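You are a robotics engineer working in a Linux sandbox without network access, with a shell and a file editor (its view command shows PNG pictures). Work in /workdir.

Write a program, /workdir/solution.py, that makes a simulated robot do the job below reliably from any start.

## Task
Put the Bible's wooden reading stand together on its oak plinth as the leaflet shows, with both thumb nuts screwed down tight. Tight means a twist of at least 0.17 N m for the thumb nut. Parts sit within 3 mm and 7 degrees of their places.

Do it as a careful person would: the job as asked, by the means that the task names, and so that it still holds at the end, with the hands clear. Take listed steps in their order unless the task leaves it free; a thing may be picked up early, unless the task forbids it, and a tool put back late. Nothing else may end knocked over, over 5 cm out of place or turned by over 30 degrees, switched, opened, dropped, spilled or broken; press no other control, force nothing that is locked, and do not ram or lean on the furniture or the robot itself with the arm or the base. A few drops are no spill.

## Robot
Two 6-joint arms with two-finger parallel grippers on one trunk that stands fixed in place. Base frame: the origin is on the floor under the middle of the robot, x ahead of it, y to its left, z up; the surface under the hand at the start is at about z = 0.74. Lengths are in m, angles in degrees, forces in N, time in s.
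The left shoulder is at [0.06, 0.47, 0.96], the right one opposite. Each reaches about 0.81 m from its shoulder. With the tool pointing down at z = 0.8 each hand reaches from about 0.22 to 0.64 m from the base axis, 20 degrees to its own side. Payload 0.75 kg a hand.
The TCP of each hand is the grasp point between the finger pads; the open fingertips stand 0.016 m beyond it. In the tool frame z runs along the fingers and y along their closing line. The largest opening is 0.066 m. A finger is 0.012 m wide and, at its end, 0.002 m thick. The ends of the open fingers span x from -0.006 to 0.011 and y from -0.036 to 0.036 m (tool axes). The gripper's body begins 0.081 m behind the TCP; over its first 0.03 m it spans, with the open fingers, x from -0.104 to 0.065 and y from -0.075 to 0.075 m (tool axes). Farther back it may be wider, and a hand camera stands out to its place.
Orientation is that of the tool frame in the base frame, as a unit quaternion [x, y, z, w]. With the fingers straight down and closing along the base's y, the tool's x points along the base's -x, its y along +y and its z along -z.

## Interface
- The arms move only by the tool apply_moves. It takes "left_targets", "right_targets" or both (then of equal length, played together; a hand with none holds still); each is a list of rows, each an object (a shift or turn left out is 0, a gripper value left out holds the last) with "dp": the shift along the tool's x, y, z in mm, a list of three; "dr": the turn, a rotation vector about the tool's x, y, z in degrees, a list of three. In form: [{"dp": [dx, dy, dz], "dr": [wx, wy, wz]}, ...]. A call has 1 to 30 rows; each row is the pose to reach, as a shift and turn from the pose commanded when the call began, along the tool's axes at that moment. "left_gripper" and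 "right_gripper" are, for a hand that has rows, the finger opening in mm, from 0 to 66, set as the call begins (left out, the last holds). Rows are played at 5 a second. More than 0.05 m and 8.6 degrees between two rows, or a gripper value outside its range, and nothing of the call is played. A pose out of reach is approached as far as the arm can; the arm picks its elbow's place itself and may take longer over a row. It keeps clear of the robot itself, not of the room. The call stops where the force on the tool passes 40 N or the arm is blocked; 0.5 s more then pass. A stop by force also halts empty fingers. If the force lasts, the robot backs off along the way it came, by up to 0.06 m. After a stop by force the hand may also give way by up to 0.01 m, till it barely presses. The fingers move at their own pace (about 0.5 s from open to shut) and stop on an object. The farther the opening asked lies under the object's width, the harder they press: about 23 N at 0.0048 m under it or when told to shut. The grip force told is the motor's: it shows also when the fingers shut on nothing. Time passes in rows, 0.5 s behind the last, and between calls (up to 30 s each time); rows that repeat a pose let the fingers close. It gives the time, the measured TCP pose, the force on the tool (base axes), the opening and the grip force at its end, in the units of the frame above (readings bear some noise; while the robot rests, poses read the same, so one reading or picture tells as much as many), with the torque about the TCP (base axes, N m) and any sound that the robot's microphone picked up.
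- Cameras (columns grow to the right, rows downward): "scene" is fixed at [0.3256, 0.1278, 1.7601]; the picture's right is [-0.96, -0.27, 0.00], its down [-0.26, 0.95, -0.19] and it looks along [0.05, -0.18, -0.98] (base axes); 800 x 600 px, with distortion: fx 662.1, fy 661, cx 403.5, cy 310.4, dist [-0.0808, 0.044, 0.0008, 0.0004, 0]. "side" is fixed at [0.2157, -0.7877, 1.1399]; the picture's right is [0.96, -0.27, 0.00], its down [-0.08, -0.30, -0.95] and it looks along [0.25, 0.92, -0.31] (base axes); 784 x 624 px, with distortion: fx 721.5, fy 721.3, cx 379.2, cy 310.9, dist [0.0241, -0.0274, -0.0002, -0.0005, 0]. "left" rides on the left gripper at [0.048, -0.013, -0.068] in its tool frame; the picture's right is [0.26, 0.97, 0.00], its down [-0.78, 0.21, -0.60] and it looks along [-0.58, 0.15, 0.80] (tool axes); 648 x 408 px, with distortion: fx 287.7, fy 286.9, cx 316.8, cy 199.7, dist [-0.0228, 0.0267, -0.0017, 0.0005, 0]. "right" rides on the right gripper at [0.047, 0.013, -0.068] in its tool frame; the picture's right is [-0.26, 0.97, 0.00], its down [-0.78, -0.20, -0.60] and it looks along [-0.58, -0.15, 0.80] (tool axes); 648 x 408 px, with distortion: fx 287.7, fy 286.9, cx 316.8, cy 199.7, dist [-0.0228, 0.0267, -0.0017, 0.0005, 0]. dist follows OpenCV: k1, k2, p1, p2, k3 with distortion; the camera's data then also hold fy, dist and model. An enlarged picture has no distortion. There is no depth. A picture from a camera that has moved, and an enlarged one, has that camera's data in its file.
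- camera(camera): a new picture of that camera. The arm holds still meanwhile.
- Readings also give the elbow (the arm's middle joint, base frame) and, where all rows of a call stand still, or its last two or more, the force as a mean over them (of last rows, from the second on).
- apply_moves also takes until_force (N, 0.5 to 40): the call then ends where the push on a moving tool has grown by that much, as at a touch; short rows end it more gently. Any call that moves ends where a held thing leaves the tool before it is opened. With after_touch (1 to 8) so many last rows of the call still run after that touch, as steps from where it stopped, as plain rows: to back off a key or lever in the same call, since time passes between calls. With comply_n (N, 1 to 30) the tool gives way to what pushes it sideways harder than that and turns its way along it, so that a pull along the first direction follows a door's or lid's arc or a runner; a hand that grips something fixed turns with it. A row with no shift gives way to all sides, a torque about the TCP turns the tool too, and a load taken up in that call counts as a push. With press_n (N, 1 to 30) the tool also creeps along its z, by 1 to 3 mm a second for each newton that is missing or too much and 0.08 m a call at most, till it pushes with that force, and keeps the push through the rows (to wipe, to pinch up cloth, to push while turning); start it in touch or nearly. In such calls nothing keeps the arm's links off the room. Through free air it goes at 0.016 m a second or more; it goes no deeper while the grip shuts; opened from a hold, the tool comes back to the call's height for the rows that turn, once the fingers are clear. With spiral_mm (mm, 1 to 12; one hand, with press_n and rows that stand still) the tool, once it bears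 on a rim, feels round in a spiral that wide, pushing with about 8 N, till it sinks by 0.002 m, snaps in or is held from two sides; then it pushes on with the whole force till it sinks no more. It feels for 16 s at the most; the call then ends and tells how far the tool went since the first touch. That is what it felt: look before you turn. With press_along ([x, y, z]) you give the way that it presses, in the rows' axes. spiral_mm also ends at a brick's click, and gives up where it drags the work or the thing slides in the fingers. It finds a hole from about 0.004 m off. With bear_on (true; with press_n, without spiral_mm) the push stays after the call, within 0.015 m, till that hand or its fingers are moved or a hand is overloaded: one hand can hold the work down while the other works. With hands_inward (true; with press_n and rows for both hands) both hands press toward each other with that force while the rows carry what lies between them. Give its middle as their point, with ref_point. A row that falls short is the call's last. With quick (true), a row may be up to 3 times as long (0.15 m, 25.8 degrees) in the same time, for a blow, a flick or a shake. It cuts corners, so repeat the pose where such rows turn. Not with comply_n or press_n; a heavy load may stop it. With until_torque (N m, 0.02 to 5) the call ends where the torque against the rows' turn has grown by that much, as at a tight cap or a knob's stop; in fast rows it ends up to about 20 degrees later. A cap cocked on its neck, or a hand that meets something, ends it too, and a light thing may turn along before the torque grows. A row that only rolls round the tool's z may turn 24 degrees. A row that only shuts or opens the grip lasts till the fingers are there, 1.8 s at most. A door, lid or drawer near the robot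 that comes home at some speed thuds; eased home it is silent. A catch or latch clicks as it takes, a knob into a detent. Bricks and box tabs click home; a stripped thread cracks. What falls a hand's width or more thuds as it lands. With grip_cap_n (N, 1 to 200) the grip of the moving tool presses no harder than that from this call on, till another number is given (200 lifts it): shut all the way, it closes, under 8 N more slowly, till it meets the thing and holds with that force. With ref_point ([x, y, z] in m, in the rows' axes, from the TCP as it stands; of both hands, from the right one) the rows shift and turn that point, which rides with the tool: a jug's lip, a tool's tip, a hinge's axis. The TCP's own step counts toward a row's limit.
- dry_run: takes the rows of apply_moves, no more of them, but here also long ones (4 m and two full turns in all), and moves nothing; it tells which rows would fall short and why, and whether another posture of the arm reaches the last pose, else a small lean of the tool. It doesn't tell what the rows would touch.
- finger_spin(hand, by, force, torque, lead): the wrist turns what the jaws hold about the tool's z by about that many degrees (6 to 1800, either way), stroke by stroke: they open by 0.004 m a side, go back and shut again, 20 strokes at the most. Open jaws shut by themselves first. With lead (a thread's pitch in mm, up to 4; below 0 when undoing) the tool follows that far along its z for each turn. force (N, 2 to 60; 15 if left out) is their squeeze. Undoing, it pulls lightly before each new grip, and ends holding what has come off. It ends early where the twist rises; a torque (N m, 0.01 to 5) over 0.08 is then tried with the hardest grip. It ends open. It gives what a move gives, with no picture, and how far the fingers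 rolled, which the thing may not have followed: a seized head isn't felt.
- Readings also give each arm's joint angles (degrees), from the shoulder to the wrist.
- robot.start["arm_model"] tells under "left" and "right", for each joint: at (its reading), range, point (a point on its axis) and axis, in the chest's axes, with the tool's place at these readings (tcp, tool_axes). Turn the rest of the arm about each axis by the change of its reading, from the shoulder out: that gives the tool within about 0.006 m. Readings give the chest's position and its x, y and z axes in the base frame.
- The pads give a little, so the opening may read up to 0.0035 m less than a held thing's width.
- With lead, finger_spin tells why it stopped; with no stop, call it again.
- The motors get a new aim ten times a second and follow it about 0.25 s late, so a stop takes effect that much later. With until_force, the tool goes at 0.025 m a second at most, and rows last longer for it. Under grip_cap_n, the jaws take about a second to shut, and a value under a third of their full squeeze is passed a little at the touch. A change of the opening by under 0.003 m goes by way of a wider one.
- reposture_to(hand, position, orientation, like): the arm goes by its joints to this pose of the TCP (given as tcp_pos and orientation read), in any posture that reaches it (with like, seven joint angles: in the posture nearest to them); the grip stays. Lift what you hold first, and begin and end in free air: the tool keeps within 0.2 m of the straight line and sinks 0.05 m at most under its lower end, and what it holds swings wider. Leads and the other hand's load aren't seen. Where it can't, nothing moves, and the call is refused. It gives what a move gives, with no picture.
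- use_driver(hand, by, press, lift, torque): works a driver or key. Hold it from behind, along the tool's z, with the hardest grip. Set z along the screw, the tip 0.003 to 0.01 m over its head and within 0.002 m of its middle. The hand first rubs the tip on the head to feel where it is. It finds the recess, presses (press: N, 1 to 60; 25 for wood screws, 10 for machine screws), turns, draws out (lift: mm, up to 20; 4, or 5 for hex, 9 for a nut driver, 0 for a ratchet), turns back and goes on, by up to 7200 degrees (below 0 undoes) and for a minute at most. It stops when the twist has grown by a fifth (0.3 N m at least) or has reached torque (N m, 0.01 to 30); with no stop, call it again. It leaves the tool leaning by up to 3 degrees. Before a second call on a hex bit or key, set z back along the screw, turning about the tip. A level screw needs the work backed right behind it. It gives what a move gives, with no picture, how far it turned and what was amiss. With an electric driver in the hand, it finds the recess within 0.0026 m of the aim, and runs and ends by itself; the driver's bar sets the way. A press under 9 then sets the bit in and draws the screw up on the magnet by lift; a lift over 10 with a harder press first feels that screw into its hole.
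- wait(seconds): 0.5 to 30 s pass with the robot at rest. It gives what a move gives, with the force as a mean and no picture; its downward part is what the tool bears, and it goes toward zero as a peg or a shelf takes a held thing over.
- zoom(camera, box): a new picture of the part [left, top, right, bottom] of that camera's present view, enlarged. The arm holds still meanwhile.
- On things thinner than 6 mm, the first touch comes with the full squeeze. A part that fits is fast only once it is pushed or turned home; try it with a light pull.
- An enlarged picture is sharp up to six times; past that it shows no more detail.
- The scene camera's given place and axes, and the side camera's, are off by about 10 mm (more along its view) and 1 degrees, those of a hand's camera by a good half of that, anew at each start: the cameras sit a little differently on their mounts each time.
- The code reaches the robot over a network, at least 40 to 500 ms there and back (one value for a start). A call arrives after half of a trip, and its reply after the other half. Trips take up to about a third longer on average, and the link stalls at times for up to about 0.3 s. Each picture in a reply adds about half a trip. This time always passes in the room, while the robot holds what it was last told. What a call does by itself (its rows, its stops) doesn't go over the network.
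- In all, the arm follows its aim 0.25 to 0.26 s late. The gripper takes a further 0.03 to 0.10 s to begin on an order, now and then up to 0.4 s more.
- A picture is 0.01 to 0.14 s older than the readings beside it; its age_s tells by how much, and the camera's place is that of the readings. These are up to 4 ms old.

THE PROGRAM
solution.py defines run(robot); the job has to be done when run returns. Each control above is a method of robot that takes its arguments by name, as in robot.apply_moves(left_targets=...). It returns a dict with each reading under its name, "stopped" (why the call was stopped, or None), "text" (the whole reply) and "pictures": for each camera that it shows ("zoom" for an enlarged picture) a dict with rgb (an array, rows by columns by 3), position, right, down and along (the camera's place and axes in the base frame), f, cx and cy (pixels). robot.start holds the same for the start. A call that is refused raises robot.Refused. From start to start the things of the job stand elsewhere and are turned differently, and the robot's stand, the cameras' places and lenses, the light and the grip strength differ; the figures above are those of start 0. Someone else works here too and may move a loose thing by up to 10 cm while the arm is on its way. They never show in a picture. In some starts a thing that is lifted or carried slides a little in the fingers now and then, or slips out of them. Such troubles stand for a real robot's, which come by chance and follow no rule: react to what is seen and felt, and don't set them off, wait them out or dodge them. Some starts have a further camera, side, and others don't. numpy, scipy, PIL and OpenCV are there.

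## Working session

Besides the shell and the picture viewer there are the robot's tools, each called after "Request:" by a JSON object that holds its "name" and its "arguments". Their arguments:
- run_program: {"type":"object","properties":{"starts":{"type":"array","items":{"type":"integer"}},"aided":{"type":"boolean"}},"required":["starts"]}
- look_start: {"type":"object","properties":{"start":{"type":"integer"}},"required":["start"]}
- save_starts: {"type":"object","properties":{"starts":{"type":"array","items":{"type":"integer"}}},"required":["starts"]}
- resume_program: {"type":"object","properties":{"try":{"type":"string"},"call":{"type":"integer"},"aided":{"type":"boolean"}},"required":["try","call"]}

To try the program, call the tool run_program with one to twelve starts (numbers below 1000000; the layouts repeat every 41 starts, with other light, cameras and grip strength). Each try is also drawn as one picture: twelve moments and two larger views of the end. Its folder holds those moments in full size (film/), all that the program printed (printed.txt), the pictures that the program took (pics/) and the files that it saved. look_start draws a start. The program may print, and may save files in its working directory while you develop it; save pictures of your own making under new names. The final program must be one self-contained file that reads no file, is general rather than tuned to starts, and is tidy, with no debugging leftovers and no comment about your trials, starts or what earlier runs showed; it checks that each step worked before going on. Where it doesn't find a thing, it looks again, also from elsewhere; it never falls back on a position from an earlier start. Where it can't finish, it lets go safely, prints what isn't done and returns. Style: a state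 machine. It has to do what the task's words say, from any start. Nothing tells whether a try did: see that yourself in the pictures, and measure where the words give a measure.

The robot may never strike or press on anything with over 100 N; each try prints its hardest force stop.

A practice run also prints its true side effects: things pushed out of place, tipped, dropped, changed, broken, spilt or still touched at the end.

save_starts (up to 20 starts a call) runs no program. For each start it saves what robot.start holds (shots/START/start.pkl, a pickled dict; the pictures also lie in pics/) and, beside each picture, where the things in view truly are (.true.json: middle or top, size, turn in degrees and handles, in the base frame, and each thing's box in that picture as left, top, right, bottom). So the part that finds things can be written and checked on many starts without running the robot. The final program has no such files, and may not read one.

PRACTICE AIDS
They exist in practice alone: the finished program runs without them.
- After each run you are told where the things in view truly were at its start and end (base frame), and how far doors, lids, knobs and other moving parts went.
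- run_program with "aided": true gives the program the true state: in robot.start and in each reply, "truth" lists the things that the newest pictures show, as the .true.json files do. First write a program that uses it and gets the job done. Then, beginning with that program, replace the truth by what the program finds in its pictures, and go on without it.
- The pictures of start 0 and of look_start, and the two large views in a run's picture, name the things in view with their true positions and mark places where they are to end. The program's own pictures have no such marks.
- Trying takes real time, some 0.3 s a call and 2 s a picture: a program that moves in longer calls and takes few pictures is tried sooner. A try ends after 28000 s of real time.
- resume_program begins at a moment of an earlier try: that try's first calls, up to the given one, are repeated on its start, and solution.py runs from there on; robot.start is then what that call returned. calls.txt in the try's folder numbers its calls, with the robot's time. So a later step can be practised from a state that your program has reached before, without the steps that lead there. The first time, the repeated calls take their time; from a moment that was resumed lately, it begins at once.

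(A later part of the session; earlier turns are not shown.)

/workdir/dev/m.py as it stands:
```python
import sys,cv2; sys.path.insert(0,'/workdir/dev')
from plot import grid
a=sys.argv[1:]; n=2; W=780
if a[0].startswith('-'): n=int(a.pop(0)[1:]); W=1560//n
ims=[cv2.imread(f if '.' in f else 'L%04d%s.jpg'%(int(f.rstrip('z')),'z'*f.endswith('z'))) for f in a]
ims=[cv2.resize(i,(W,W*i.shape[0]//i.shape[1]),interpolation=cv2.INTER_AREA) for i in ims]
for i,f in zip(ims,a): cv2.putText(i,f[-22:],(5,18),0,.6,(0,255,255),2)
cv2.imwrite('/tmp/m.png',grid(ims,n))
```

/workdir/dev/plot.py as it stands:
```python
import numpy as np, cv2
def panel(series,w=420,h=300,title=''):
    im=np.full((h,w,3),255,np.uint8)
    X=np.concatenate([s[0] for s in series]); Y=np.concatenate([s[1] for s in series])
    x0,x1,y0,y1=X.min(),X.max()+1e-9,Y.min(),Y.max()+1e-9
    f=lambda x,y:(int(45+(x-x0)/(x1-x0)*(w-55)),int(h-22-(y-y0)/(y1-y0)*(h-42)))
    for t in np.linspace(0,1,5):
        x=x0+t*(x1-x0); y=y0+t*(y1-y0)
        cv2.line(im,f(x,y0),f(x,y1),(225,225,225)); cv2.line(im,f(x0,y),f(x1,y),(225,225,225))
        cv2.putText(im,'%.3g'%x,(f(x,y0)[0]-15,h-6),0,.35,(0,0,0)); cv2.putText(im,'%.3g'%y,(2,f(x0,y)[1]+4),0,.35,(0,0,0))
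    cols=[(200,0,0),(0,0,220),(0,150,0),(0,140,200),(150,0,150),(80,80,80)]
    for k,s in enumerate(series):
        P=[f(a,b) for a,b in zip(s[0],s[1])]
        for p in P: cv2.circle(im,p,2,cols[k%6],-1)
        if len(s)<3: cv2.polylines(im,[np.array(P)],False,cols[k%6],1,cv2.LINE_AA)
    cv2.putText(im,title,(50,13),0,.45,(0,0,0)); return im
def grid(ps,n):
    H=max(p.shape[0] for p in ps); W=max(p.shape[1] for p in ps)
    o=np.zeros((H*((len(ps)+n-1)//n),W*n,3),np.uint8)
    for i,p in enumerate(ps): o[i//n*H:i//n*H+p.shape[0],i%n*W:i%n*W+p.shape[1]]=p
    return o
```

```bash
cd /workdir; cat src/h_plan.py
```

```text
# ---------------------------------------------------------------- planning

FINE, NEAR, ROOMY = 3 * MM, 8 * MM, 20 * MM
STAND_FRONT, STAND_TOP = 0.17, 0.835  # the robot's own stand
# One way to have a part in a hand; the tool's pose in the part's frame is way @ grasp.pose.
Hold = namedtuple("Hold", "cost arm grasp way")
# A hold, and what follows it: the goal's pose for the part, or the part's pose in the air and the next hold.
Plan = namedtuple("Plan", "cost hold pose taker")


def hand_points(opening):
    return np.vstack([finger_shape(opening).skin(6 * MM), PALM.skin(12 * MM)])


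class Room:
    """The height of all that a hand has to keep clear of, with three widths of margin."""

    def __init__(self, world, without=(), hands=()):
        things = [thing for thing in world.things
                  if thing not in without and (thing.carrier in hands or not thing.held)]
        self.heights = np.maximum(world.clutter.heights, world.relief(things))
        self.heights[CELL_PLACES[..., 0] < STAND_FRONT] = STAND_TOP - TABLE
        self.floor = world.clutter.floor
        for points in (carry(arm.pose, hand_points(arm.opening)) for arm in hands):
            np.maximum.at(self.heights, cells(points), points[:, 2] - TABLE)
        self.tops = {margin: TABLE + grown(self.heights, round(margin / CELL)) for margin in (FINE, NEAR, ROOMY)}

    def gap(self, points, margin):
        return float(np.min(points[:, 2] - self.tops[margin][cells(points)]))

    def clearance(self):
        """How far each cell of the table is from the nearest thing or edge."""
        return distances(~self.floor | (self.heights > 0))

    def roomy(self, pose, points):
        return self.gap(carry(pose, points), ROOMY) > ROOMY

    def crowding(self, pose, opening):
        """A cost for how near an open hand comes to things on its way in to a pose; infinite where it touches."""
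        fingers, palm = finger_shape(opening).skin(6 * MM), PALM.skin(12 * MM)
        for back in (0, 0.02, 0.05):
            there = backed(pose, back)
            if self.gap(carry(there, fingers), FINE) < 1.2 * MM or self.gap(carry(there, palm), NEAR) < NEAR:
                return np.inf
        return float(np.clip(1 - self.gap(carry(pose, palm), ROOMY) / ROOMY, 0, 1.5))


def strain(arm, *poses, least=7 * MM):
    """A cost for how near these poses take an arm to the ends of its joints; infinite beyond them."""
    cost = 0.0
    for pose in poses:
        joints, spare = arm.reach(pose)
        slacks = np.minimum(joints - LOWEST, HIGHEST - joints) * (1, 2.5, 1, 1, 1, 1)
        slack = min(slacks.min(), joints[4] - 8 * DEG)
        if spare < least or slack < 7 * DEG:
            return np.inf
        cost = max(cost, max(0, 35 * MM - spare) / (15 * MM) + max(0, 25 * DEG - slack) / (20 * DEG))
    return cost


def holds(arm, room, kind, pose, grasps=None, facing=None, least=7 * MM):
    """The ways in which an arm can have a part at a pose, the best first.

    Facing is what its camera should see, and least how much of its length it has to have to spare.
    """
    grasps = kind.grasps if grasps is None else grasps
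    tools = pose @ np.array(kind.alike)[:, None] @ np.array([grasp.pose for grasp in grasps])
    wrists = tools[..., :3, 3] - HAND * tools[..., :3, 2]
    near = np.linalg.norm(wrists - arm.shoulder, axis=-1) < UPPER_ARM + FOREARM + 0.02
    found, slant = [], 0.88 if kind.axis is None else 0.6
    for i, k in np.argwhere(near & (tools[..., 2, 2] < -0.4) & (np.abs(tools[..., 2, 1]) < slant)):
        tool, grasp = tools[i, k], grasps[k]
        cost = strain(arm, tool, raised(tool, kind.joint.entry + 0.025), backed(tool, 0.06), least=least)
        if cost < np.inf:
            cost += room.crowding(tool, grasp.opening) + grasp.cost + 3 * abs(tool[2, 1]) + 1 + tool[2, 2]
        if facing is not None:
            cost += 0.6 * (1 + tool[:3, 0] @ (facing - tool[:3, 3]) / max(0.08, length(facing - tool[:3, 3])))
        if cost < np.inf:
            found.append(Hold(cost, arm, grasp, kind.alike[i]))
    return sorted(found, key=lambda hold: hold.cost)


def first_holds(world, part, without=()):
    """The hold that a part is in, or those in which it can be taken; cramped ones where there are no others."""
    if part.held:
        return [Hold(0.0, part.carrier, part.carrier.grasp.moved_to(inverse(part.local)), np.eye(4))]
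    world.clutter.heights[footprint(part.points(), 10 * MM)] = 0
    room = Room(world, without=[part, *without])
    for grasps in (part.kind.grasps, part.kind.cramped_grasps):
        found = [hold for arm in world.arms for hold in holds(arm, room, part.kind, part.pose, grasps)]
        if found:
            break
    return sorted(found, key=lambda hold: hold.cost)


def least_cost(options, otherwise=100):
    return min((option.cost for option in options), default=otherwise)


def hands_clear(giver, taker):
    """Whether two holds on one part leave both hands room, also as they open and draw back."""
    relative = inverse(giver.way @ giver.grasp.pose) @ taker.way @ taker.grasp.pose
    if relative[2, 2] > np.cos(35 * DEG) or length(carry(relative, -0.09 * EZ) + 0.09 * EZ) < 0.1:
        return False
    if PALM.distance(carry(relative, PALM.skin(12 * MM))) < 14 * MM:
        return False
    for first, second, placing in ((giver, taker, relative), (taker, giver, inverse(relative))):
        shut = finger_shape(first.grasp.width)
        for opening, back in ((second.grasp.width, 0), (second.grasp.opening, 0), (second.grasp.opening, 0.02)):
            points = carry(backed(placing, back), finger_shape(opening).skin(6 * MM))
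            if shut.distance(points) < 4 * MM or PALM.distance(points) < 12 * MM:
                return False
    return True


def meeting(room, kind, giver, taker):
    """A cost and a pose for a part in the air at which both hands can have it."""
    tools = {hold.arm.side: hold.way @ hold.grasp.pose for hold in (giver, taker)}
    leftward = unit(tools[-1][:3, 2] - tools[1][:3, 2])
    up = -tools[1][:3, 2] - tools[-1][:3, 2]
    up = unit(up) if length(up) > 0.1 else across(leftward)[0]
    local = frame(np.array([np.cross(leftward, up), leftward, up]).T, (tools[1][:3, 3] + tools[-1][:3, 3]) / 2)
    points = np.vstack([kind.shape.skin(8 * MM)] + [carry(backed(tool, back), hand_points(WIDE))
                                                    for tool in tools.values() for back in (0, 0.045, 0.09)])
    options = itertools.product((0, 25, -25, 50, -50, 80, -80, 120, -120, 180), (0, 20, -20), (0, 20, -20),
                                (0.4, 0.34, 0.28), (0.88, 0.93, 0.98, 1.03))
    rated = sorted((abs(pitch) / 50 + (abs(yaw) + abs(bank)) / 40 + 6 * (0.4 - x) + 6 * (z - 0.88),
                    pitch, yaw, bank, x, z) for pitch, yaw, bank, x, z in options)
    best = np.inf, None
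    for cost, pitch, yaw, bank, x, z in rated[:400]:
        if cost >= best[0]:
            break
        pose = frame(about_z(yaw * DEG) @ about_y(-pitch * DEG) @ turn(EX * bank * DEG), (x, 0, z)) @ inverse(local)
        for hold in (giver, taker):
            tool = pose @ tools[hold.arm.side]
            cost += strain(hold.arm, tool, backed(tool, 0.1)) if cost < best[0] else 0
        if cost < best[0] and room.roomy(pose, points):
            best = cost, pose
    return best


class Router:
    """Plans how a part gets from one of several holds to its goal, through the other hand where need be."""

    def __init__(self, world, thing, goal):
        self.world, self.kind, self.goal = world, thing.kind, goal
        self.room, self.held = Room(world, without=[thing]), thing.held
        self.facing = world.all(plinth_kind)[0].pose[:3, 3]

    def endings(self, arm, grasps, drop=0.0):
        """For each grasp, the best hold with which the arm can put the part at the goal, or this little over it."""
        if self.kind is nut_kind:
            grasps = [grasp for grasp in grasps if grasp.pose[2, 2] < -np.cos(10 * DEG)]
        goal = raised(self.goal, drop)
        found = holds(arm, self.room, self.kind, goal, grasps, self.facing, 22 * MM) if grasps else []
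        return {hold.grasp: hold for hold in reversed(found)}

    def direct(self, starts):
        plans = []
        for arm in self.world.arms:
            grasps = list(dict.fromkeys(hold.grasp for hold in starts if hold.arm is arm))
            ends = self.endings(arm, grasps, 3 * MM * self.held)
            plans += [Plan(hold.cost + ends[hold.grasp].cost, hold, ends[hold.grasp].way, None)
                      for hold in starts if hold.arm is arm and hold.grasp in ends]
        return min(plans, key=lambda plan: plan.cost, default=None)

    def passing(self, starts, takers, budget=6000):
        """The cheapest way from one of the starts to one of the takers, whose cost is that of all that follows."""
        starts = list({(hold.arm, hold.grasp): hold for hold in reversed(starts)}.values())
        pairs = sorted(((start, taker) for start in starts for taker in takers if taker.arm is not start.arm),
                       key=lambda pair: pair[0].cost + pair[1].cost)
        best = Plan(np.inf, None, None, None)
        for start, taker in pairs[:budget]:
            if start.cost + taker.cost + 1 >= best.cost:
                break
            giver = start._replace(way=np.eye(4))
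            for way in self.kind.alike[::max(1, len(self.kind.alike) // 16) | 1]:
                if hands_clear(giver, taker._replace(way=way)):
                    cost, pose = meeting(self.room, self.kind, giver, taker._replace(way=way))
                    if start.cost + taker.cost + cost < best.cost:
                        best = Plan(start.cost + taker.cost + cost, start, pose, taker._replace(way=way))
                    if cost < 1:
                        break
        return best if best.hold else None

    def plan(self, starts, passes=2):
        direct = self.direct(starts)
        if not passes or (direct and direct.cost < starts[0].cost + 6):
            return direct
        ends = sorted((hold for arm in self.world.arms for hold in self.endings(arm, self.kind.grasps).values()),
                      key=lambda hold: hold.cost)
        single = self.passing(starts, ends)
        if direct and (not single or direct.cost < single.cost + 3):
            return direct
        if single or passes < 2:
            return single
        middles = [Hold(grasp.cost, arm, grasp, np.eye(4)) for arm in self.world.arms
                   for grasp in sorted(self.kind.grasps, key=lambda grasp: grasp.cost)[::3]]
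        onward = (self.passing([middle], ends, 12) for middle in middles)
        return self.passing(starts, [plan.hold._replace(cost=plan.cost) for plan in onward if plan])


def resting_place(world, thing, starts, keep_free):
    """A plan and a free place on the table to lay a part down at; at worst it is set down as it is."""
    nearest = max(thing.kind.rests, key=lambda rest: rest[2, :3] @ thing.pose[2, :3])
    for rest in [nut_kind.rests[0]] * (thing.kind is nut_kind) + [nearest]:
        plan, spot = free_spot(world, thing, rest, starts, keep_free)
        if plan:
            return plan, spot
    if not thing.held:
        return None, None
    fingers = carry(thing.carrier.pose, hand_points(thing.carrier.grasp.opening))
    lowest = min(thing.points()[:, 2].min(), fingers[:, 2].min() - FINE)
    return free_spot(world, thing, frame(thing.pose[:3, :3], EZ * (thing.pose[2, 3] - lowest)), starts, keep_free)


def free_spot(world, thing, rest, starts, keep_free):
    """A plan and a place, handy for the right arm, at which a part can rest in this way."""
    room = Room(world, without=[thing])
    clearance = np.minimum(room.clearance(), distances(keep_free) + 12 * MM) * ~keep_free
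    places = CELL_PLACES[90:280:8, 140:560:8].reshape(-1, 2)
    options = []
    for arm in {hold.arm for hold in starts}:
        ranges = [np.linalg.norm(places - each.shoulder[:2], axis=1) for each in (world.right, arm)]
        costs = (40 * np.maximum(ranges[0] - 0.5, 0) + 40 * np.maximum(0.33 - ranges[0], 0)
                 + 20 * np.maximum(ranges[1] - 0.54, 0) + 2 * np.linalg.norm(places - thing.pose[:2, 3], axis=1))
        for yaw in np.arange(0, 180, 30) * DEG if thing.kind is not nut_kind else [0]:
            outline = carry(spin(EZ, yaw) @ rest, thing.shape.skin(12 * MM))[:, None, :2]
            spare = clearance[cells(places + outline)].min(1)
            marks = np.where(spare > 10 * MM, costs + 150 * np.maximum(0.028 - spare, 0), np.inf)
            options += [(marks[k], arm, flat_pose(*places[k], TABLE, yaw) @ rest)
                        for k in np.argsort(marks)[:24:3] if marks[k] < np.inf]
    plain = [grasp for grasp in thing.kind.grasps if grasp.cost < 0.8 and thing.kind is not side_kind]
    best = np.inf, None, None
    for cost, arm, pose in sorted(options, key=lambda option: option[0]):
        if cost >= best[0] - starts[0].cost:
            break
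        cost += least_cost(holds(world.right, room, thing.kind, pose, plain), 6) if plain else 0
        mine = [hold for hold in starts if hold.arm is arm]
        ends = holds(arm, room, thing.kind, raised(pose, 2 * MM), list(dict.fromkeys(hold.grasp for hold in mine))[:24])
        ends = {hold.grasp: hold for hold in reversed(ends)}
        for hold in mine:
            if hold.grasp in ends and cost + hold.cost + ends[hold.grasp].cost < best[0]:
                total = cost + hold.cost + ends[hold.grasp].cost
                best = total, Plan(total, hold, ends[hold.grasp].way, None), pose
    return best[1:]


def stretch(arm, plinth):
    """How far out an arm has to work, fingers down, on a plinth at this pose."""
    spots = [(x, y, 0) for x, y in STUDS] + [(x, y + dy, 0) for x, y in SLOTS for dy in (0, 45)]
    return np.linalg.norm(carry(plinth, np.array(spots) * MM)[:, :2] - arm.shoulder[:2], axis=1).max()


def way_of_plinth(world):
    """A hold and the poses by which to slide the plinth into the right arm's reach, and the floor that takes."""
    arm, plinth = world.right, world.all(plinth_kind)[0]
    loose = [thing for thing in world.things if thing.carrier in (None, plinth) and thing.kind in NEEDED]
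    room = Room(world, without=loose)
    clearance = room.clearance()
    outline = plinth.points(10 * MM)
    outline = outline[outline[:, 2] < TABLE + 2 * MM]
    at_start = clearance[cells(outline)].min()

    def swept(corners):
        return np.vstack([np.linspace(a, b, 2 + int(length(b - a) / 0.008)) for a, b in zip(corners, corners[1:])])

    def passable(steps):
        needed = np.minimum(0.02, at_start + 0.2 * np.linalg.norm(steps, axis=1)) - 3 * MM
        return np.all(clearance[cells(outline + steps[:, None])].min(0) > needed)

    moves = [np.array([x, y, 0]) for x in np.arange(-0.28, 0.05, 0.01) for y in np.arange(-0.32, 0.1, 0.01)]
    moves = [move for move in moves if clearance[cells(outline + move)].min() > 0.017]
    costs = [100 * max(0, stretch(arm, shift(*move) @ plinth.pose) - 0.535) + 3 * length(move)
             + 30 * max(0, 0.035 - clearance[cells(outline + move)].min()) for move in moves]
    starts = holds(arm, room, plinth_kind, plinth.pose)
    for k in np.argsort(costs)[:300]:
        for via in (moves[k] / 2, moves[k] * (0.7, 0.2, 0), moves[k] * EX, moves[k] * EY):
            steps = swept([ORIGIN, via, moves[k]])
            if not passable(steps):
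                continue
            poses = [shift(*move) @ plinth.pose for move in (via, moves[k])]
            for hold in starts:
                tools = [shift(*step) @ plinth.pose @ hold.grasp.pose for step in steps[::4]]
                if strain(arm, *tools) + sum(room.crowding(tool, hold.grasp.opening) for tool in tools) < np.inf:
                    floor = footprint((outline + steps[:, None]).reshape(-1, 3), 0.02)
                    return hold, poses, floor | footprint(outline + moves[k], 0.035)
    return None
```

```bash
cd /workdir/dev; cat lg.sh; ./lg.sh 042_start68 0 130 | cut -c1-220 | head -150
```

```text
#!/bin/bash
# lg.sh RUN from to [kinds to keep] : condensed log
python3 - "$@" <<'P'
import sys,re,glob
a,b=int(sys.argv[2]),int(sys.argv[3]); keep=sys.argv[4].split(',') if len(sys.argv)>4 else None
for l in open(sorted(glob.glob('/workdir/runs/%s*/log.txt'%sys.argv[1]),key=lambda f:len(f))[0]):
    m=re.search(r'[#L](\d+)',l)
    if not m or not a<=int(m.group(1))<=b or re.search(r'== .* (route|choose|count)',l): continue
    if keep: l=re.sub(r' (PL|le|nu|si|ra|pe|BL|CR)\d+:[\d./]+(\([-\d ]+\))?',lambda m:m.group(0) if m.group(1) in keep else '',l)
    l=re.sub(r'press_n=\S+ spiral_mm=\S+ press_along=\[.*?\]','SPIRAL',l); l=re.sub(r'the \w+ tool went since the first touch:','went',l); l=re.sub(r'(left|right)_gripper','g',l)
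    print(re.sub(r' +',' ',l.strip())[:200])
P
== #0 0s/0s wake
#1 4s n19 l [ 320.4 581.7 1033.7] F[9 3 4] o65.9 tz0.01
#2 8s n14 r [ 320.7 -579.6 1035. ] F[ 9 -4 5] o65.9 tz-0.04
== #2 8s/4s survey
#16 28s n14 l [357.4 199.2 996.6] F[-9 8 -2] o65.9 tz-0.02
#17 30s n2 l [357.9 198.8 996.5] F[-8 7 -3] o20.3 tz0.03 g=20.0
#19 32s n2 l [358.3 198.5 996.4] F[-7 7 -4] o65.5 tz0.01 g=66.0
L21 l ok 8.9s PL39:0.85/0.5(-1 5 0) BL98:0.83/0.9 CR194:0.94/0.7(-3 4 1) ra249:0.93/0.8(-3 3 -0) ra249:0.85/0.8(-3 4 -0) si64:0.87/1.0(-1 2 0) si150:0.80/1.0(-1 3 0) pe115:0.69/1.0(-1 3 -0) pe107:0.34
L22 l ok 4.2s PL40:0.81/0.5(-1 5 0) BL99:0.82/0.9 CR194:0.94/0.7(-2 4 1) ra249:0.92/0.8(-3 3 -0) ra249:0.85/0.8(-3 4 -0) si64:0.87/1.0(-1 2 0) si150:0.81/1.0(-1 3 0) pe115:0.71/1.0(-1 3 -0) pe107:0.33
#23 40s n12 l [ 373.1 517.5 1004. ] F[11 2 2] o65.5 tz-0.02
L24 l ok 1.6s BL41:0.42/0.9 ra18:0.01/0.0(-3 3 -0)
L25 l ok 4.4s BL34:0.36/1.0
#26 42s n4 l [ 335. 578.4 1032.3] F[ 1 0 -6] o65.5 tz0.03
#27 46s n16 r [ 357.3 -150.6 995.7] F[-10 -10 -5] o65.9 tz0.03
#28 47s n2 r [ 357.4 -150.6 995.9] F[-9 -9 -4] o20.3 tz-0.02 g=20.0
#30 49s n2 r [ 357.5 -150.5 996. ] F[-9 -9 -4] o65.9 tz0.05 g=66.0
L32 r ok 2.4s PL531:0.86/0.9(-2 4 0) CR128:0.74/0.9(-5 3 1) ra136:0.79/0.8(-5 3 -0) ra109:0.83/0.8(-6 3 -0) le274:0.92/0.8(-3 2 0) nu56:0.92/1.0(-4 3 0) nu57:0.95/1.0(-3 1 0)
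L33 r ok 2.5s PL532:0.87/0.9(-2 4 0) CR128:0.74/0.8(-5 3 1) ra136:0.79/0.8(-5 4 -0) ra108:0.82/0.8(-6 3 -0) le273:0.92/0.8(-3 2 0) nu56:0.91/1.0(-4 3 0) nu57:0.95/1.0(-3 1 0)
#34 55s n11 r [ 302.9 -421.7 1000.2] F[9 2 4] o65.9 tz-0.04
L35 r ok 1.6s PL25:0.98/0.9(-2 3 0) le137:0.89/0.6(-3 2 0) nu64:0.91/1.0(-4 2 0)
L36 r ok 1.7s PL25:0.99/0.9(-3 3 0) le135:0.88/0.6(-3 2 0) nu64:0.90/1.0(-4 2 0)
== #36 55s/122s make_way
== #36 55s/124s approach le r[-3 0 13 t0 c0.0]
#37 62s n15 r [ 441.4 -228.8 812.9] F[-7 -5 2] o56.0 tz0.01 g=56.0
L39 r ok 4.6s PL443:0.84/1.0(-1 4 0) ra90:0.85/0.8(-5 4 -0) ra36:0.70/0.8(-6 3 -0) le310:0.84/0.8(-2 3 0) nu139:0.91/1.0(-2 3 0) nu131:0.84/1.0(-2 2 0) ra24:0.93/0.7(-6 4 -0)
== #39 62s/134s pick le
#40 66s n4 r [ 444. -229. 780.8] F[ 0 -1 2] o56.0 tz0.01
L41 r ok 1.4s PL147:0.79/0.9(-0 4 0) le171:0.83/0.9(-2 3 0) nu57:0.91/1.0(-3 4 0) nu74:0.81/1.0(-3 2 0)
#42 67s n2 r [ 445. -228.6 768.2] F[-4 -2 4] o56.0 tz-0.06
#43 68s n2 r [ 445.1 -228.7 763.4] F[-4 -3 4] o56.0 tz-0.05
#44 69s n2 r [ 443.9 -228.9 759.7] F[-11 -6 3] o56.0 tz0.12
#45 71s n2 r [ 444.1 -228.5 759.7] F[-6 -4 3] o37.0 tz-0.05 g=0.0
#46 73s n8 r [ 442.1 -228.9 798.9] F[ -1 0 -10] o37.0 tz-0.01
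L47 r ok 2.3s PL135:0.76/0.8(-1 4 0) ra34:0.66/0.7(-5 4 -0) le144:0.83/0.9(-1 3 1) nu72:0.84/1.0(-3 2 0) HOLD p[-1.1 0.2 20.3] r[ 0.61 -179.61 0.8 ]
== #47 73s/145s lay_down le
#48 79s n18 r [ 434.4 -477.7 798.2] F[3 0 4] o37.0 tz0.08
#49 80s n2 r [ 435.1 -477.7 781.1] F[3 1 5] o37.0 tz-0.01
L50 r ok 0.9s le144:0.78/0.9(-0 3 2) HOLD p[-1.1 0.2 20.2] r[ 0.66 -179.6 1.26]
#51 81s n3 r [ 434.9 -478.7 768.6] F[2 0 4] o37.0 tz-0.11
#52 82s n2 r [ 432.4 -477.9 762.5] F[-7 0 3] o37.0 tz-0.01
#53 83s n2 r [ 432.3 -478.1 760.8] F[-8 -1 8] o37.0 tz-0.04
#54 84s n2 r [ 432.4 -478.2 760.5] F[-9 0 13] o37.0 tz-0.07
#55 86s n2 r [ 432.5 -478.2 760.5] F[1 0 6] o37.0 tz0.01
#56 87s n2 r [ 432.4 -478.1 760.5] F[-1 0 4] o56.0 tz0.11 g=56.0
#57 89s n7 r [ 432.5 -476.9 809.2] F[-1 -1 -9] o56.0 tz0.08
L58 r ok 1.2s le176:0.89/0.9(-0 3 0)
== #58 89s/160s make_way le
== #58 89s/160s approach nu r[-3 0 12 t0 c0.0]
#59 92s n10 r [ 356. -227.3 820.8] F[ 1 0 -6] o42.2 tz0.09 g=42.0
L60 r ok 1.7s PL248:0.83/0.9(-1 3 0) le12:0.98/0.5(1 0 0) nu37:0.88/1.0(-3 4 0) nu59:0.81/1.0(-2 3 0)
L61 r ok 2.2s PL248:0.83/0.9(-1 3 0) le12:0.98/0.5(1 -1 0) nu39:0.91/1.0(-3 4 0) nu59:0.82/1.0(-3 2 0)
== #61 92s/168s pick nu
#62 97s n5 r [ 358.3 -228.6 782.3] F[2 1 5] o42.2 tz0.06
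L63 r ok 1.1s PL116:0.84/0.9(0 3 0) nu65:0.81/1.0(-3 3 0)
#64 98s n3 r [ 357.3 -230.1 767. ] F[-7 -4 4] o42.2 tz-0.06
#65 100s n2 r [ 357.5 -229.7 762.8] F[-7 -6 5] o42.2 tz-0.07
#66 100s n2 r [ 357.4 -227.7 760.3] F[-7 -6 4] o42.2 tz-0.10
#67 102s n2 r [ 358.5 -226.4 760.2] F[-4 -3 5] o23.8 tz-0.12 g=0.0
#68 103s n5 r [ 359.1 -225.6 779.2] F[ 0 0 -8] o23.8 tz0.09
L69 r ok 1.0s PL93:0.82/0.9(1 3 0) nu38:0.87/1.0(-3 3 1) HOLD p[-0.1 0.2 20.9] r[ 0.08 -178.42 0. ]
== #69 103s/176s lay_down nu
#70 107s n15 r [ 441.2 -428.1 792.9] F[-5 -1 0] o0.0 tz0.08 stopped in row 12 (right hand): the held thing left the tool
!! #70 TROUBLE the thumb nut has left the right hand
== #70 107s/179s recover nu
#71 108s n2 r [ 441.5 -428.8 793.1] F[-6 -1 0] o0.0 tz0.04
#72 109s n2 r [ 442.8 -428.7 793.1] F[-3 0 0] o41.8 tz-0.01 g=42.0
#73 111s n7 r [ 442.5 -430.6 839.6] F[ 0 -1 -8] o41.8 tz0.08
#74 114s n10 r [ 323.6 -585.5 1029.4] F[10 -4 2] o41.8 tz-0.05
== #74 114s/183s trace nu
== #74 114s/183s search nu
L76 S ok 2.3s PL563:0.87/1.0(-1 3 0) BL79:0.81/0.8 si84:0.87/1.0(-2 4 0) si15:0.87/1.0(-2 5 0)
L77 S ok 3.7s PL206:0.87/0.9(-1 3 0) BL271:0.75/0.9 CR131:0.94/0.9 ra159:0.92/0.9(-3 4 -0) ra124:0.92/0.8(-3 3 -0) si181:0.88/1.0(-2 4 0) si177:0.83/1.0(-2 5 0) pe59:0.89/0.8(-2 4 -0) pe48:0.91/0.8(-3
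L78 S ok 2.9s BL170:0.73/0.9 CR334:0.90/0.9 ra249:0.91/0.8(-3 4 -0) ra245:0.91/0.9(-3 3 -0) si34:0.79/1.0(-2 4 0) pe50:0.88/0.7(-2 4 -0) pe49:0.90/0.8(-3 4 -0) nu59:0.92/1.0(-2 3 0) ra213:0.95/0.8(-3 
L79 S ok 2.0s PL13:0.77/1.0(-1 4 0) le317:0.87/0.8(-1 3 0)
L80 S ok 3.4s PL215:0.87/0.9(-1 4 0) BL71:0.81/0.8 CR195:0.91/1.0 ra156:0.94/0.9(-3 3 -0) ra166:0.92/0.9(-3 3 -0) si41:0.85/1.0(-2 4 0) nu60:0.92/1.0(-2 3 0) ra221:0.95/0.8(-3 4 -0)
L81 S ok 2.4s BL31:0.62/1.0 CR310:0.89/1.0 ra159:0.94/0.9(-3 3 -0) ra211:0.92/0.9(-3 3 -0) nu59:0.92/1.0(-2 3 0) ra245:0.95/0.7(-3 4 0)
== #83 114s/217s make_way nu
== #83 114s/218s approach nu r[-2 0 6 t135 c3.5]
#84 134s n18 r [ 423.2 -317.8 798.5] F[-8 -6 4] o41.8 tz-0.23 g=42.0
L85 r ok 1.4s le131:0.76/0.6(-2 3 0) nu69:0.72/1.0(-2 2 -1)
L86 r ok 1.6s le131:0.75/0.6(-2 4 0) nu74:0.64/1.0(-2 -1 -5)
== #86 134s/227s approach nu r[-3 0 12 t0 c0.0]
#87 141s n17 r [ 429.6 -368.6 821. ] F[13 4 -5] o41.8 tz0.07 g=42.0
L88 r NO 1.1s le95:0.92/0.8(-2 3 0) nu58:0.34/0.8(-2 -1 -5)
L89 r ok 1.6s le94:0.91/0.8(-2 3 0) nu60:0.82/0.9(-0 4 -1)
== #89 141s/234s approach nu r[-2 0 6 t135 c3.5]
#90 148s n17 r [ 424.4 -315.2 799.8] F[-9 -7 4] o41.8 tz0.04 g=42.0
L91 r ok 1.0s le140:0.78/0.6(-2 4 0) nu67:0.68/1.0(-2 3 -1)
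L92 r ok 1.8s le141:0.78/0.6(-2 3 0) nu78:0.53/0.9(-2 5 -2)
== #92 148s/241s approach nu r[-3 0 12 t0 c0.7]
#93 157s n28 r [ 391.1 -383.8 799.1] F[12 0 -6] o41.8 tz0.18 g=42.0
#94 159s n10 r [ 430.2 -416.6 797.9] F[10 -2 -6] o41.8 tz0.21 g=42.0
L95 r ok 1.7s PL125:0.64/0.9(0 7 0) nu59:0.63/1.0(-1 2 -2)
L96 r ok 1.8s PL119:0.69/0.9(2 11 0) nu64:0.94/1.0(-1 2 -1)
== #96 159s/252s approach nu r[-2 0 6 t135 c3.5]
#97 168s n28 r [ 396. -358. 802.2] F[-9 -6 2] o41.8 tz-0.03 g=42.0
#98 171s n10 r [ 425.5 -315.4 802.8] F[-6 -5 3] o41.8 tz-0.02 g=42.0
L99 r ok 1.1s le143:0.76/0.6(-2 3 0) nu72:0.71/1.0(-2 2 -1)
L100 r ok 1.4s le145:0.77/0.6(-2 3 0) nu75:0.64/1.0(-2 -1 -5)
== #100 171s/261s approach nu r[-3 0 12 t0 c0.0]
#101 178s n17 r [ 428.9 -367.3 822.1] F[ 4 1 -5] o41.8 tz0.06 g=42.0
L102 r NO 1.2s le96:0.94/0.8(-2 2 0) nu59:0.34/0.8(-2 -1 -5)
L103 r ok 1.8s le96:0.92/0.8(-2 2 0) nu60:0.80/0.9(0 3 -1)
== #103 178s/268s approach nu r[-2 0 6 t135 c3.5]
#104 184s n17 r [ 426.1 -316.6 801.6] F[-9 -8 4] o41.8 tz0.00 g=42.0
L105 r ok 0.8s le141:0.77/0.6(-2 3 0) nu72:0.75/1.0(-2 2 -1)
L106 r ok 1.6s le142:0.77/0.6(-2 3 0) nu78:0.55/0.9(-3 5 -2)
== #106 184s/274s approach nu r[-3 0 12 t0 c0.7]
#107 193s n28 r [ 406. -384. 800.8] F[14 1 -7] o41.8 tz0.15 g=42.0
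#108 196s n12 r [ 445.4 -410.5 797.8] F[ 5 -2 2] o41.8 tz0.20 g=42.0
L109 r ok 1.0s PL114:0.74/0.9(2 14 0) nu58:0.62/1.0(-2 3 -2)
L110 r ok 2.4s PL112:0.73/0.9(2 14 0) nu68:0.94/1.0(-1 3 -1)
== #110 196s/284s approach nu r[-2 0 6 t135 c3.5]
#111 206s n28 r [ 401.3 -361.1 802.9] F[-2 -2 -4] o41.8 tz-0.06 g=42.0
#112 209s n12 r [ 425.1 -315.5 803.4] F[-7 -5 4] o41.8 tz-0.18 g=42.0
L113 r ok 0.9s le151:0.79/0.6(-3 3 0) nu72:0.74/1.0(-2 2 -1)
L114 r ok 1.6s le150:0.79/0.6(-3 3 0) nu76:0.68/1.0(-2 -1 -5)
== #114 209s/294s approach nu r[-3 0 12 t0 c0.0]
#115 215s n17 r [ 429.5 -368.2 822. ] F[10 4 -4] o41.8 tz0.06 g=42.0
L116 r NO 1.1s le97:0.93/0.8(-3 2 0) nu58:0.35/0.8(-2 -1 -5)
L117 r ok 1.7s le96:0.93/0.8(-3 2 0) nu60:0.81/0.9(1 3 -1)
== #117 215s/300s approach nu r[-2 0 6 t135 c3.5]
#118 222s n17 r [ 426.3 -315.8 801.1] F[-9 -8 3] o41.8 tz0.05 g=42.0
L119 r ok 1.0s le145:0.79/0.6(-3 3 0) nu69:0.71/1.0(-1 2 -1)
L120 r ok 1.4s le146:0.79/0.6(-3 3 0) nu80:0.53/1.0(-2 3 -2)
== #120 222s/306s approach nu r[-3 0 12 t0 c0.7]
#121 231s n28 r [ 395.9 -384.5 800.8] F[13 1 -6] o41.8 tz0.13 g=42.0
#122 233s n10 r [ 434.1 -415.6 798.3] F[11 -3 -6] o41.8 tz0.24 g=42.0
L123 r ok 1.0s PL96:0.78/1.0(3 16 0) nu59:0.62/1.0(-0 2 -2)
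L124 r ok 1.6s PL99:0.79/1.0(2 17 0) nu65:0.93/1.0(1 2 -1)
== #124 233s/315s approach nu r[-2 0 6 t135 c3.5]
#125 243s n28 r [ 398.4 -358.6 802.7] F[-10 -5 3] o41.8 tz0.02 g=42.0
#126 245s n10 r [ 426.9 -316.6 804.8] F[-4 -4 3] o41.8 tz-0.13 g=42.0
L127 r ok 1.2s le159:0.79/0.5(-2 3 0) nu73:0.69/1.0(-1 2 -1)
L128 r ok 1.3s le161:0.80/0.6(-3 3 0) nu77:0.55/0.9(-2 5 -2)
== #128 245s/323s approach nu r[-3 0 12 t0 c0.7]
#129 254s n28 r [ 413.5 -382.4 803.3] F[-7 -1 1] o41.8 tz0.11 g=42.0
#130 257s n12 r [ 450.2 -405.4 796.3] F[-11 2 3] o41.8 tz-0.01 g=42.0
```

```bash
cd /workdir/runs/042_start68*; python3 ../../dev/m.py -3 85 89 92 96 102 106; cd /workdir; cat src/c_parts.py
```

```text
STUDS = [(-102, -58), (102, -58)]
SLOTS = [(-85, 20), (85, 20)]
NOTCHES = [(-29, 42.3), (5, 76.3), (39, 110.3)]
PEG_HOLES = [-42, 42]
ORIGIN = np.zeros(3)


def plinth_shape():
    shape = Shape(OAK)
    shape.box((-120, -80, 0), (120, 80, 19))
    for x, y in SLOTS:
        shape.slot(x, y, 19, 7.0, 40.8)
    for x, y in STUDS:
        shape.turned(np.array([x, y, 0]), EZ, [(19, 2.8), (42, 2.8), (44, 1.8)], BRASS, rings=(44,))
    return shape


def ledge_shape():
    shape = Shape(WALNUT)
    shape.box((-120, -19, 0), (120, 19, 14))
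    for x, _ in STUDS:
        shape.ring(np.array([x, 0, 14]), EZ, 4.5, pit=True)
    for x in PEG_HOLES:
        shape.ring(np.array([x, 0, 14]), EZ, 5.0, pit=True)
    return shape


def nut_shape():
    shape = Shape(BRASS)
    shape.turned(ORIGIN, EZ, [(0, 7.5), (4, 7.5), (4, 12.2), (15, 12.2)], rings=(0, 4, 15))
    for z in (0, 15):
        shape.ring(z * EZ, EZ, 3.0, pit=True)
    return shape


def side_shape():
    shape = Shape(OAK)

    def piece(outline):
        shape.solid([(x, y, z) for x in (-6, 6) for y, z in outline])

    tooth = [(-55, 12), (-55, 33.5)]
    outline = [(40, 12), (40, 0), (-40, 0), (-40, 12)] + tooth
    piece([(y, z) for y in (-40, 40) for z in (0, 13)])
    for y, z in NOTCHES:
        front, back = [(y - 8, z + 9), (y - 5.7, z + 7)], [(y + 5.7, z + 19.5), (y + 8, z + 25)]
        piece(tooth + front + [(y - 5.7, 12)])
        piece([(y - 7, 12), (y - 7, z), (55, z), (55, 12)])
        outline += front + [(y - 5.7, z), (y + 5.7, z)] + back
        tooth = [(y + 5.7, 12)] + back
    horn = [(52, 140), (55, 140), (55, 12)]
    piece(tooth + horn)
    shape.plate(outline + horn, 6)
    return shape


def rail_shape():
    shape = Shape(WALNUT)
    end = [(77, 7.85), (79, 5), (91.5, 5), (93.5, 7.85), (104, 7.85), (106, 6.5)]
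    shape.turned(ORIGIN, EX, [(-s, r) for s, r in end[::-1]] + end, rings=(-106, -93.5, -77, 77, 93.5, 106))
    return shape


def peg_shape():
    shape = Shape(BRASS)
    profile = [(0, 3), (2, 3.9), (12, 3.9), (12, 6.5), (29, 6.5), (34, 4), (45, 4), (49.5, 6.5), (53, 6.5), (58, 3.1)]
    shape.turned(ORIGIN, EZ, profile, rings=(0, 12, 29, 53, 58))
    return shape


def block_shape():
    shape = Shape(WHITE)
    shape.box((-95, -55, 0), (95, 55, 18))
    return shape


def cradle_shape():
    shape = Shape(WHITE)
    shape.box((-60, -72, 0), (60, 72, 4))
    for low, high in ((-60, -48), (48, 60)):
        shape.solid([(x, y, z) for x in (low, high) for y in (-72, 72) for z in (0, 12)])
        for start, end in ((-72, -57), (-39, -9), (9, 39), (57, 72)):
            shape.box((low, start, 4), (high, end, 21))
    return shape


def finger_shape(opening):
    """Both fingers in the tool frame, at an opening in m."""
    return fingers_apart(round(opening / MM * 2) / 2)


@functools.cache
def fingers_apart(millimetres):
    shape = Shape(BLACK)
    for sign in (1, -1):
        def at(x, y, z):
            return x, sign * (y + millimetres / 2), z
        tip = [at(x, y, 16) for x in (8.5, -1.3) for y in (0, 1.6)]
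        root = [at(x, y, -24) for x in (16.5, -15.5) for y in (3.8, 19.1)]
        shape.solid(tip + root)
        shape.solid(root + [at(x, y, z) for x, z in ((20, -35), (-23, -47)) for y in (4, 23)])
        shape.solid([at(x, y, z) for x, z in ((20, -35), (27, -44), (31, -56), (28, -80), (-35, -80), (-23, -47))
                     for y in (5, 25)])
        for a, b in ((tip[0], tip[2]), (tip[0], tip[1]), (tip[1], root[1]), (tip[2], root[2])):
            shape.line(a, b, spacing=1.5 if b in tip else 3)
    return shape


def palm_shape():
    """The gripper's body, camera, housing and wrist in the tool frame."""
    shape = Shape(BLACK)
    for xs, ys, zs in (((-30, 30), (-75, 75), (-110, -78)), ((30, 66), (-26, 26), (-104, -74)),
                       ((-116, -30), (-26, 26), (-142, -81)), ((-30, 30), (-30, 30), (-230, -110))):
        shape.solid([(x, y, z) for x in xs for y in ys for z in zs])
    return shape


def link_shape():
    shape = Shape(BLACK)
    shape.turned(ORIGIN, EZ, [(-45, 45), (345, 45)])
    return shape


def nominal_mount(side):
    """The hand camera's pose in the tool frame; side is 1 for the left hand, -1 for the right."""
    axes = np.array([(0.2559 * side, 0.9667, 0), (-0.7757, 0.2053 * side, -0.5967), (-0.5769, 0.1529 * side, 0.8025)])
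    return rigid(frame(axes.T, (0.0475, -0.0127 * side, -0.0675)))


PLINTH, LEDGE, NUT, SIDE, RAIL, PEG = (
    plinth_shape(), ledge_shape(), nut_shape(), side_shape(), rail_shape(), peg_shape())
BLOCK, CRADLE, PALM, LINK = block_shape(), cradle_shape(), palm_shape(), link_shape()


# ------------------------------------------------------------------ grasps

class Grasp:
    """A pose of the tool in a part's frame, given by where the fingertips' middle goes (mm)."""

    def __init__(self, tips, approach, closing, width, cost, room=9, off_axis=3.5):
        rotation = np.array([np.cross(closing, approach), closing, approach]).T
        self.pose = frame(rotation, (np.asarray(tips, float) - rotation @ (off_axis, 0, 16)) * MM)
        self.width, self.cost = width * MM, cost
        self.opening = min(width + 2 * room, 66) * MM

    def moved_to(self, pose):
        grasp = copy.copy(self)
        grasp.pose, grasp.cost = pose, 0.0
        return grasp

    def narrowed(self):
        grasp = copy.copy(self)
        grasp.opening = min(self.opening, self.width + 8 * MM)
        return grasp


def leaning(degrees, way):
    """The direction that leans from straight down towards a level one."""
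    return np.sin(degrees * DEG) * way - np.cos(degrees * DEG) * EZ


def plinth_grasps():
    return [Grasp((end * 105.7, y, 10), leaning(tilt, EY), sign * EX, 28.7, abs(tilt) / 20 + abs(y) / 40, room=3.5)
            for end in (1, -1) for y in (-2, 20, 42) for tilt in range(-48, 49, 12) for sign in (1, -1)]


def ledge_grasps(places=(0, -20, 20)):
    return [Grasp((x, 0, 5 + abs(tilt) / 18), leaning(tilt, EX), EY, 38, abs(tilt) / 15 + abs(x) / 15, off_axis=0)
            for x in places for tilt in range(-45, 46, 15)]


def nut_grasps():
    upright = [Grasp((0, 0, 4.5), -EZ, EY, 24, 0, off_axis=0)]
    slanted = [Grasp(9.5 * EZ + 4 * leaning(tilt, EX), leaning(tilt, EX), EY, 24, 5.5 - abs(90 - abs(tilt)) / 20)
               for tilt in (-135, -155, 180, 155, 135, -90, 90, -45, -25, 25, 45)]
    return upright + slanted


def side_grasps():
    spots = [(-38, 30), (-15, 32), (-13, 52), (-10, 66), (15, 35), (15, 55), (22, 74), (22, 90),
             (42, 50), (42, 75), (44, 98)]
    grasps = []
    for sign in (1, -1):
        for y, z in spots:
            for tilt in range(-180, 180, 12):
                way = leaning(tilt, EY)
                cost = np.hypot(y - 10, (z - 60) / 2) / 25 + min(abs(tilt), 60) / 60
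                grasps.append(Grasp((0, y, z) + 8 * way, way, sign * EX, 12, cost, room=10))
        for face in (1, -1):
            for tilt in range(-40, 41, 20):
                way = face * np.cos(tilt * DEG) * EX + np.sin(tilt * DEG) * EZ
                tips = (face * (3.5 - abs(tilt) / 14), 32.85, 88 + tilt / 10)
                grasps.append(Grasp(tips, way, sign * EY, 44.3, 4 + abs(tilt) / 20, room=3))
    return clear_of_side(grasps)


def spare_side_grasps():
    """Grasps by the tips of the teeth, and from the foot to the first tooth of a side that lies flat."""
    grasps = [Grasp((0, y, z) + 5 * leaning(tilt, EY), leaning(tilt, EY), sign * EX, 12, 5 + abs(y - 10) / 20)
              for y, z in ((-39, 42), (-6, 76), (28, 110), (50, 128)) for tilt in range(-60, 85, 12) for sign in (1, -1)]
    for face, sign, tilt in itertools.product((1, -1), (1, -1), range(-36, 37, 12)):
        way = face * np.cos(tilt * DEG) * EX + np.sin(tilt * DEG) * EY
        tips = (face * (3.5 - abs(tilt) / 14), -36 + tilt / 14, 25.65)
        grasps.append(Grasp(tips, way, sign * EZ, 51.3, 5 + abs(tilt) / 20))
    return clear_of_side(grasps)


def clear_of_side(grasps):
    """Those grasps that keep a side off the gripper's body and camera."""
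    kept, lens = [], nominal_mount(1)[:3, 3] * (1, 0, 1)
    for grasp in grasps:
        points = carry(inverse(grasp.pose), SIDE.skin(6 * MM))
        view = np.linalg.norm(points - lens, axis=1).min()
        grasp.cost += max(0, 45 * MM - view) / (20 * MM)
        if PALM.distance(points) > 7 * MM and view > 25 * MM:
            kept.append(grasp)
    return kept


def rail_grasps(places=(0, -30, 30, -65, 65), depths=(9, 5.5)):
    return [Grasp((x, 0, abs(tilt) / 12 - depth), leaning(tilt, EX), EY, 16,
                  (9 - depth) / 7 + abs(tilt) / 20 + abs(x) / 20, room=8)
            for x in places for tilt in range(-45, 46, 15) for depth in depths]


def peg_grasps():
    """Grasps by the body and by the head. Leaning 30 degrees back, the camera sees the peg end on."""
    def grasp(tilt, height, depth, cost):
        way = leaning(tilt, EX)
        cost += abs(tilt) / 70 + 1.5 * max(0, 1 - abs(tilt + 30) / 30)
        return Grasp(height * EZ + depth * way, way, EY, 12.8, cost, room=8)

    tilts = (0, 20, 35, 48, 58, 75, 90, -20, -35, -48, -58, -75, -90)
    by_body = [grasp(tilt, *spot) for tilt in (*tilts, 53, -42, 110, 130, -110, -130)
               for spot in ((22.5, 6, 0), (21, 3.5, 1))]
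    return by_body + [grasp(tilt, *spot) for tilt in tilts for spot in ((51.5, 5, 2.5), (52, 3, 4))]


def lengthwise_peg_grasps():
    return [Grasp((3, 0, 29), EX, sign * EZ, 58, 4, room=4) for sign in (1, -1)]


def turns(axis, count):
    return [spin(axis, 2 * np.pi * k / count) for k in range(count)]


def lying(axis, degrees, height):
    return shift(z=height * MM) @ spin(axis, degrees * DEG)


class Joint:
    """How a part goes down into its seat; given in mm."""

    AROUND = [(1.8 * np.cos(angle), 1.8 * np.sin(angle)) for angle in np.array([0, 180, 60, 240, 120, 300]) * DEG]

    def __init__(self, entry, home=4.8, play=12, stride=3.5, lag=3, spirals=0, asides=AROUND):
        self.entry = entry * MM  # how far above its place it first meets its counterpart
        self.home = home * MM  # how near to its place it has to sink to count as being in
        self.play = play * MM  # how far aside of its aim it may then be
        self.stride = stride * MM  # the steps in which it is lowered
        self.lag = lag * MM  # how far it stays behind its aim when it has landed on a rim
        self.spirals = spirals  # in how many tries it may be felt in
        self.aims = np.array([(0, 0), (0, 0), *asides]) * MM  # where it is tried, from where its seat is seen


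class Kind:
    """A kind of thing: its grasps, the turns that leave it alike, and the ways it can rest."""

    def __init__(self, name, shape, grasps=(), alike=(np.eye(4),), rests=(np.eye(4),), joint=Joint(0),
                 seen_from_above=False, seats=(), spare_grasps=(), axis=None):
        self.name, self.shape, self.grasps, self.alike, self.rests = name, shape, grasps, alike, rests
        self.cramped_grasps = [grasp.narrowed() for grasp in (*grasps, *spare_grasps)]
        self.joint = joint
        self.axis = axis  # that of a round part
        self.seats = seats  # the kinds that it holds ready, and where
        self.seen_from_above = seen_from_above  # whether it shows past the hand that holds it


plinth_kind = Kind("plinth", PLINTH, plinth_grasps(), seen_from_above=True)
ledge_kind = Kind("ledge bar", LEDGE, ledge_grasps(), turns(EZ, 2), seen_from_above=True,
                  joint=Joint(27, stride=2.5, asides=Joint.AROUND + [(3.6, 0), (-3.6, 0)]),
                  spare_grasps=ledge_grasps((-30, 30, -55, 55, -75, 75, -95, 95)))
nut_kind = Kind("thumb nut", NUT, nut_grasps(), turns(EZ, 12), axis=EZ,
                joint=Joint(4.5, home=2.2, play=3.2, stride=7, lag=9),
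                rests=[lying(EX, tilt, height) @ shift(z=-7.5 * MM)
                       for tilt, height in ((0, 7.5), (180, 7.5), (45, 10.8), (90, 12.2))])
side_kind = Kind("notched side", SIDE, side_grasps(), joint=Joint(12, spirals=2), seen_from_above=True,
                 rests=[lying(EY, way, 6) @ shift(z=-0.06) for way in (90, -90)] + [np.eye(4)],
                 spare_grasps=spare_side_grasps())
rail_kind = Kind("round rail", RAIL, rail_grasps(), [a @ b for a in turns(EX, 24) for b in turns(EZ, 2)],
                 rests=[lying(EX, 0, 8)], seen_from_above=True, axis=EX,
                 joint=Joint(20, home=3, stride=7, lag=3.5, asides=[(2.5, 0), (-2.5, 0), (4.5, 0), (-4.5, 0)]),
                 spare_grasps=rail_grasps((0, -30, 30, -65, 65), [3]) + rail_grasps((-99, 99), (5.5, 3)))
peg_kind = Kind("page peg", PEG, peg_grasps(), turns(EZ, 24), rests=[lying(EY, 90, 6.4) @ shift(z=-0.029)],
                joint=Joint(12, spirals=2), spare_grasps=lengthwise_peg_grasps(), axis=EZ)
block_kind = Kind("parts block", BLOCK, seats=[(side_kind, shift(x * MM, 0, 6 * MM)) for x in (65, 5)]
                  + [(peg_kind, shift(-60 * MM, y * MM, 6 * MM)) for y in (28, -28)])
cradle_kind = Kind("rail cradle", CRADLE, seats=[(rail_kind, shift(0, y * MM, 20 * MM)) for y in (-48, 0, 48)])

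HOLDERS = (plinth_kind, block_kind, cradle_kind)
NEEDED = {plinth_kind: 1, ledge_kind: 1, nut_kind: 2, side_kind: 2, rail_kind: 3, peg_kind: 2}
# The leaflet's steps: what goes where on the plinth.
STEPS = ([(ledge_kind, shift(0, STUDS[0][1] * MM, 19 * MM))]
         + [(nut_kind, shift(x * MM, y * MM, 33 * MM)) for x, y in STUDS]
         + [(side_kind, shift(x * MM, y * MM, 7 * MM)) for x, y in SLOTS]
         + [(rail_kind, shift(0, (SLOTS[0][1] + y) * MM, (z + 12.5) * MM)) for y, z in NOTCHES]
         + [(peg_kind, shift(x * MM, STUDS[0][1] * MM, 21 * MM)) for x in PEG_HOLES])
NUT_TRAVEL = 6.5 * MM
plinth_kind.seats = STEPS + [(kind, raised(seat, NUT_TRAVEL)) for kind, seat in STEPS if kind is nut_kind]
```

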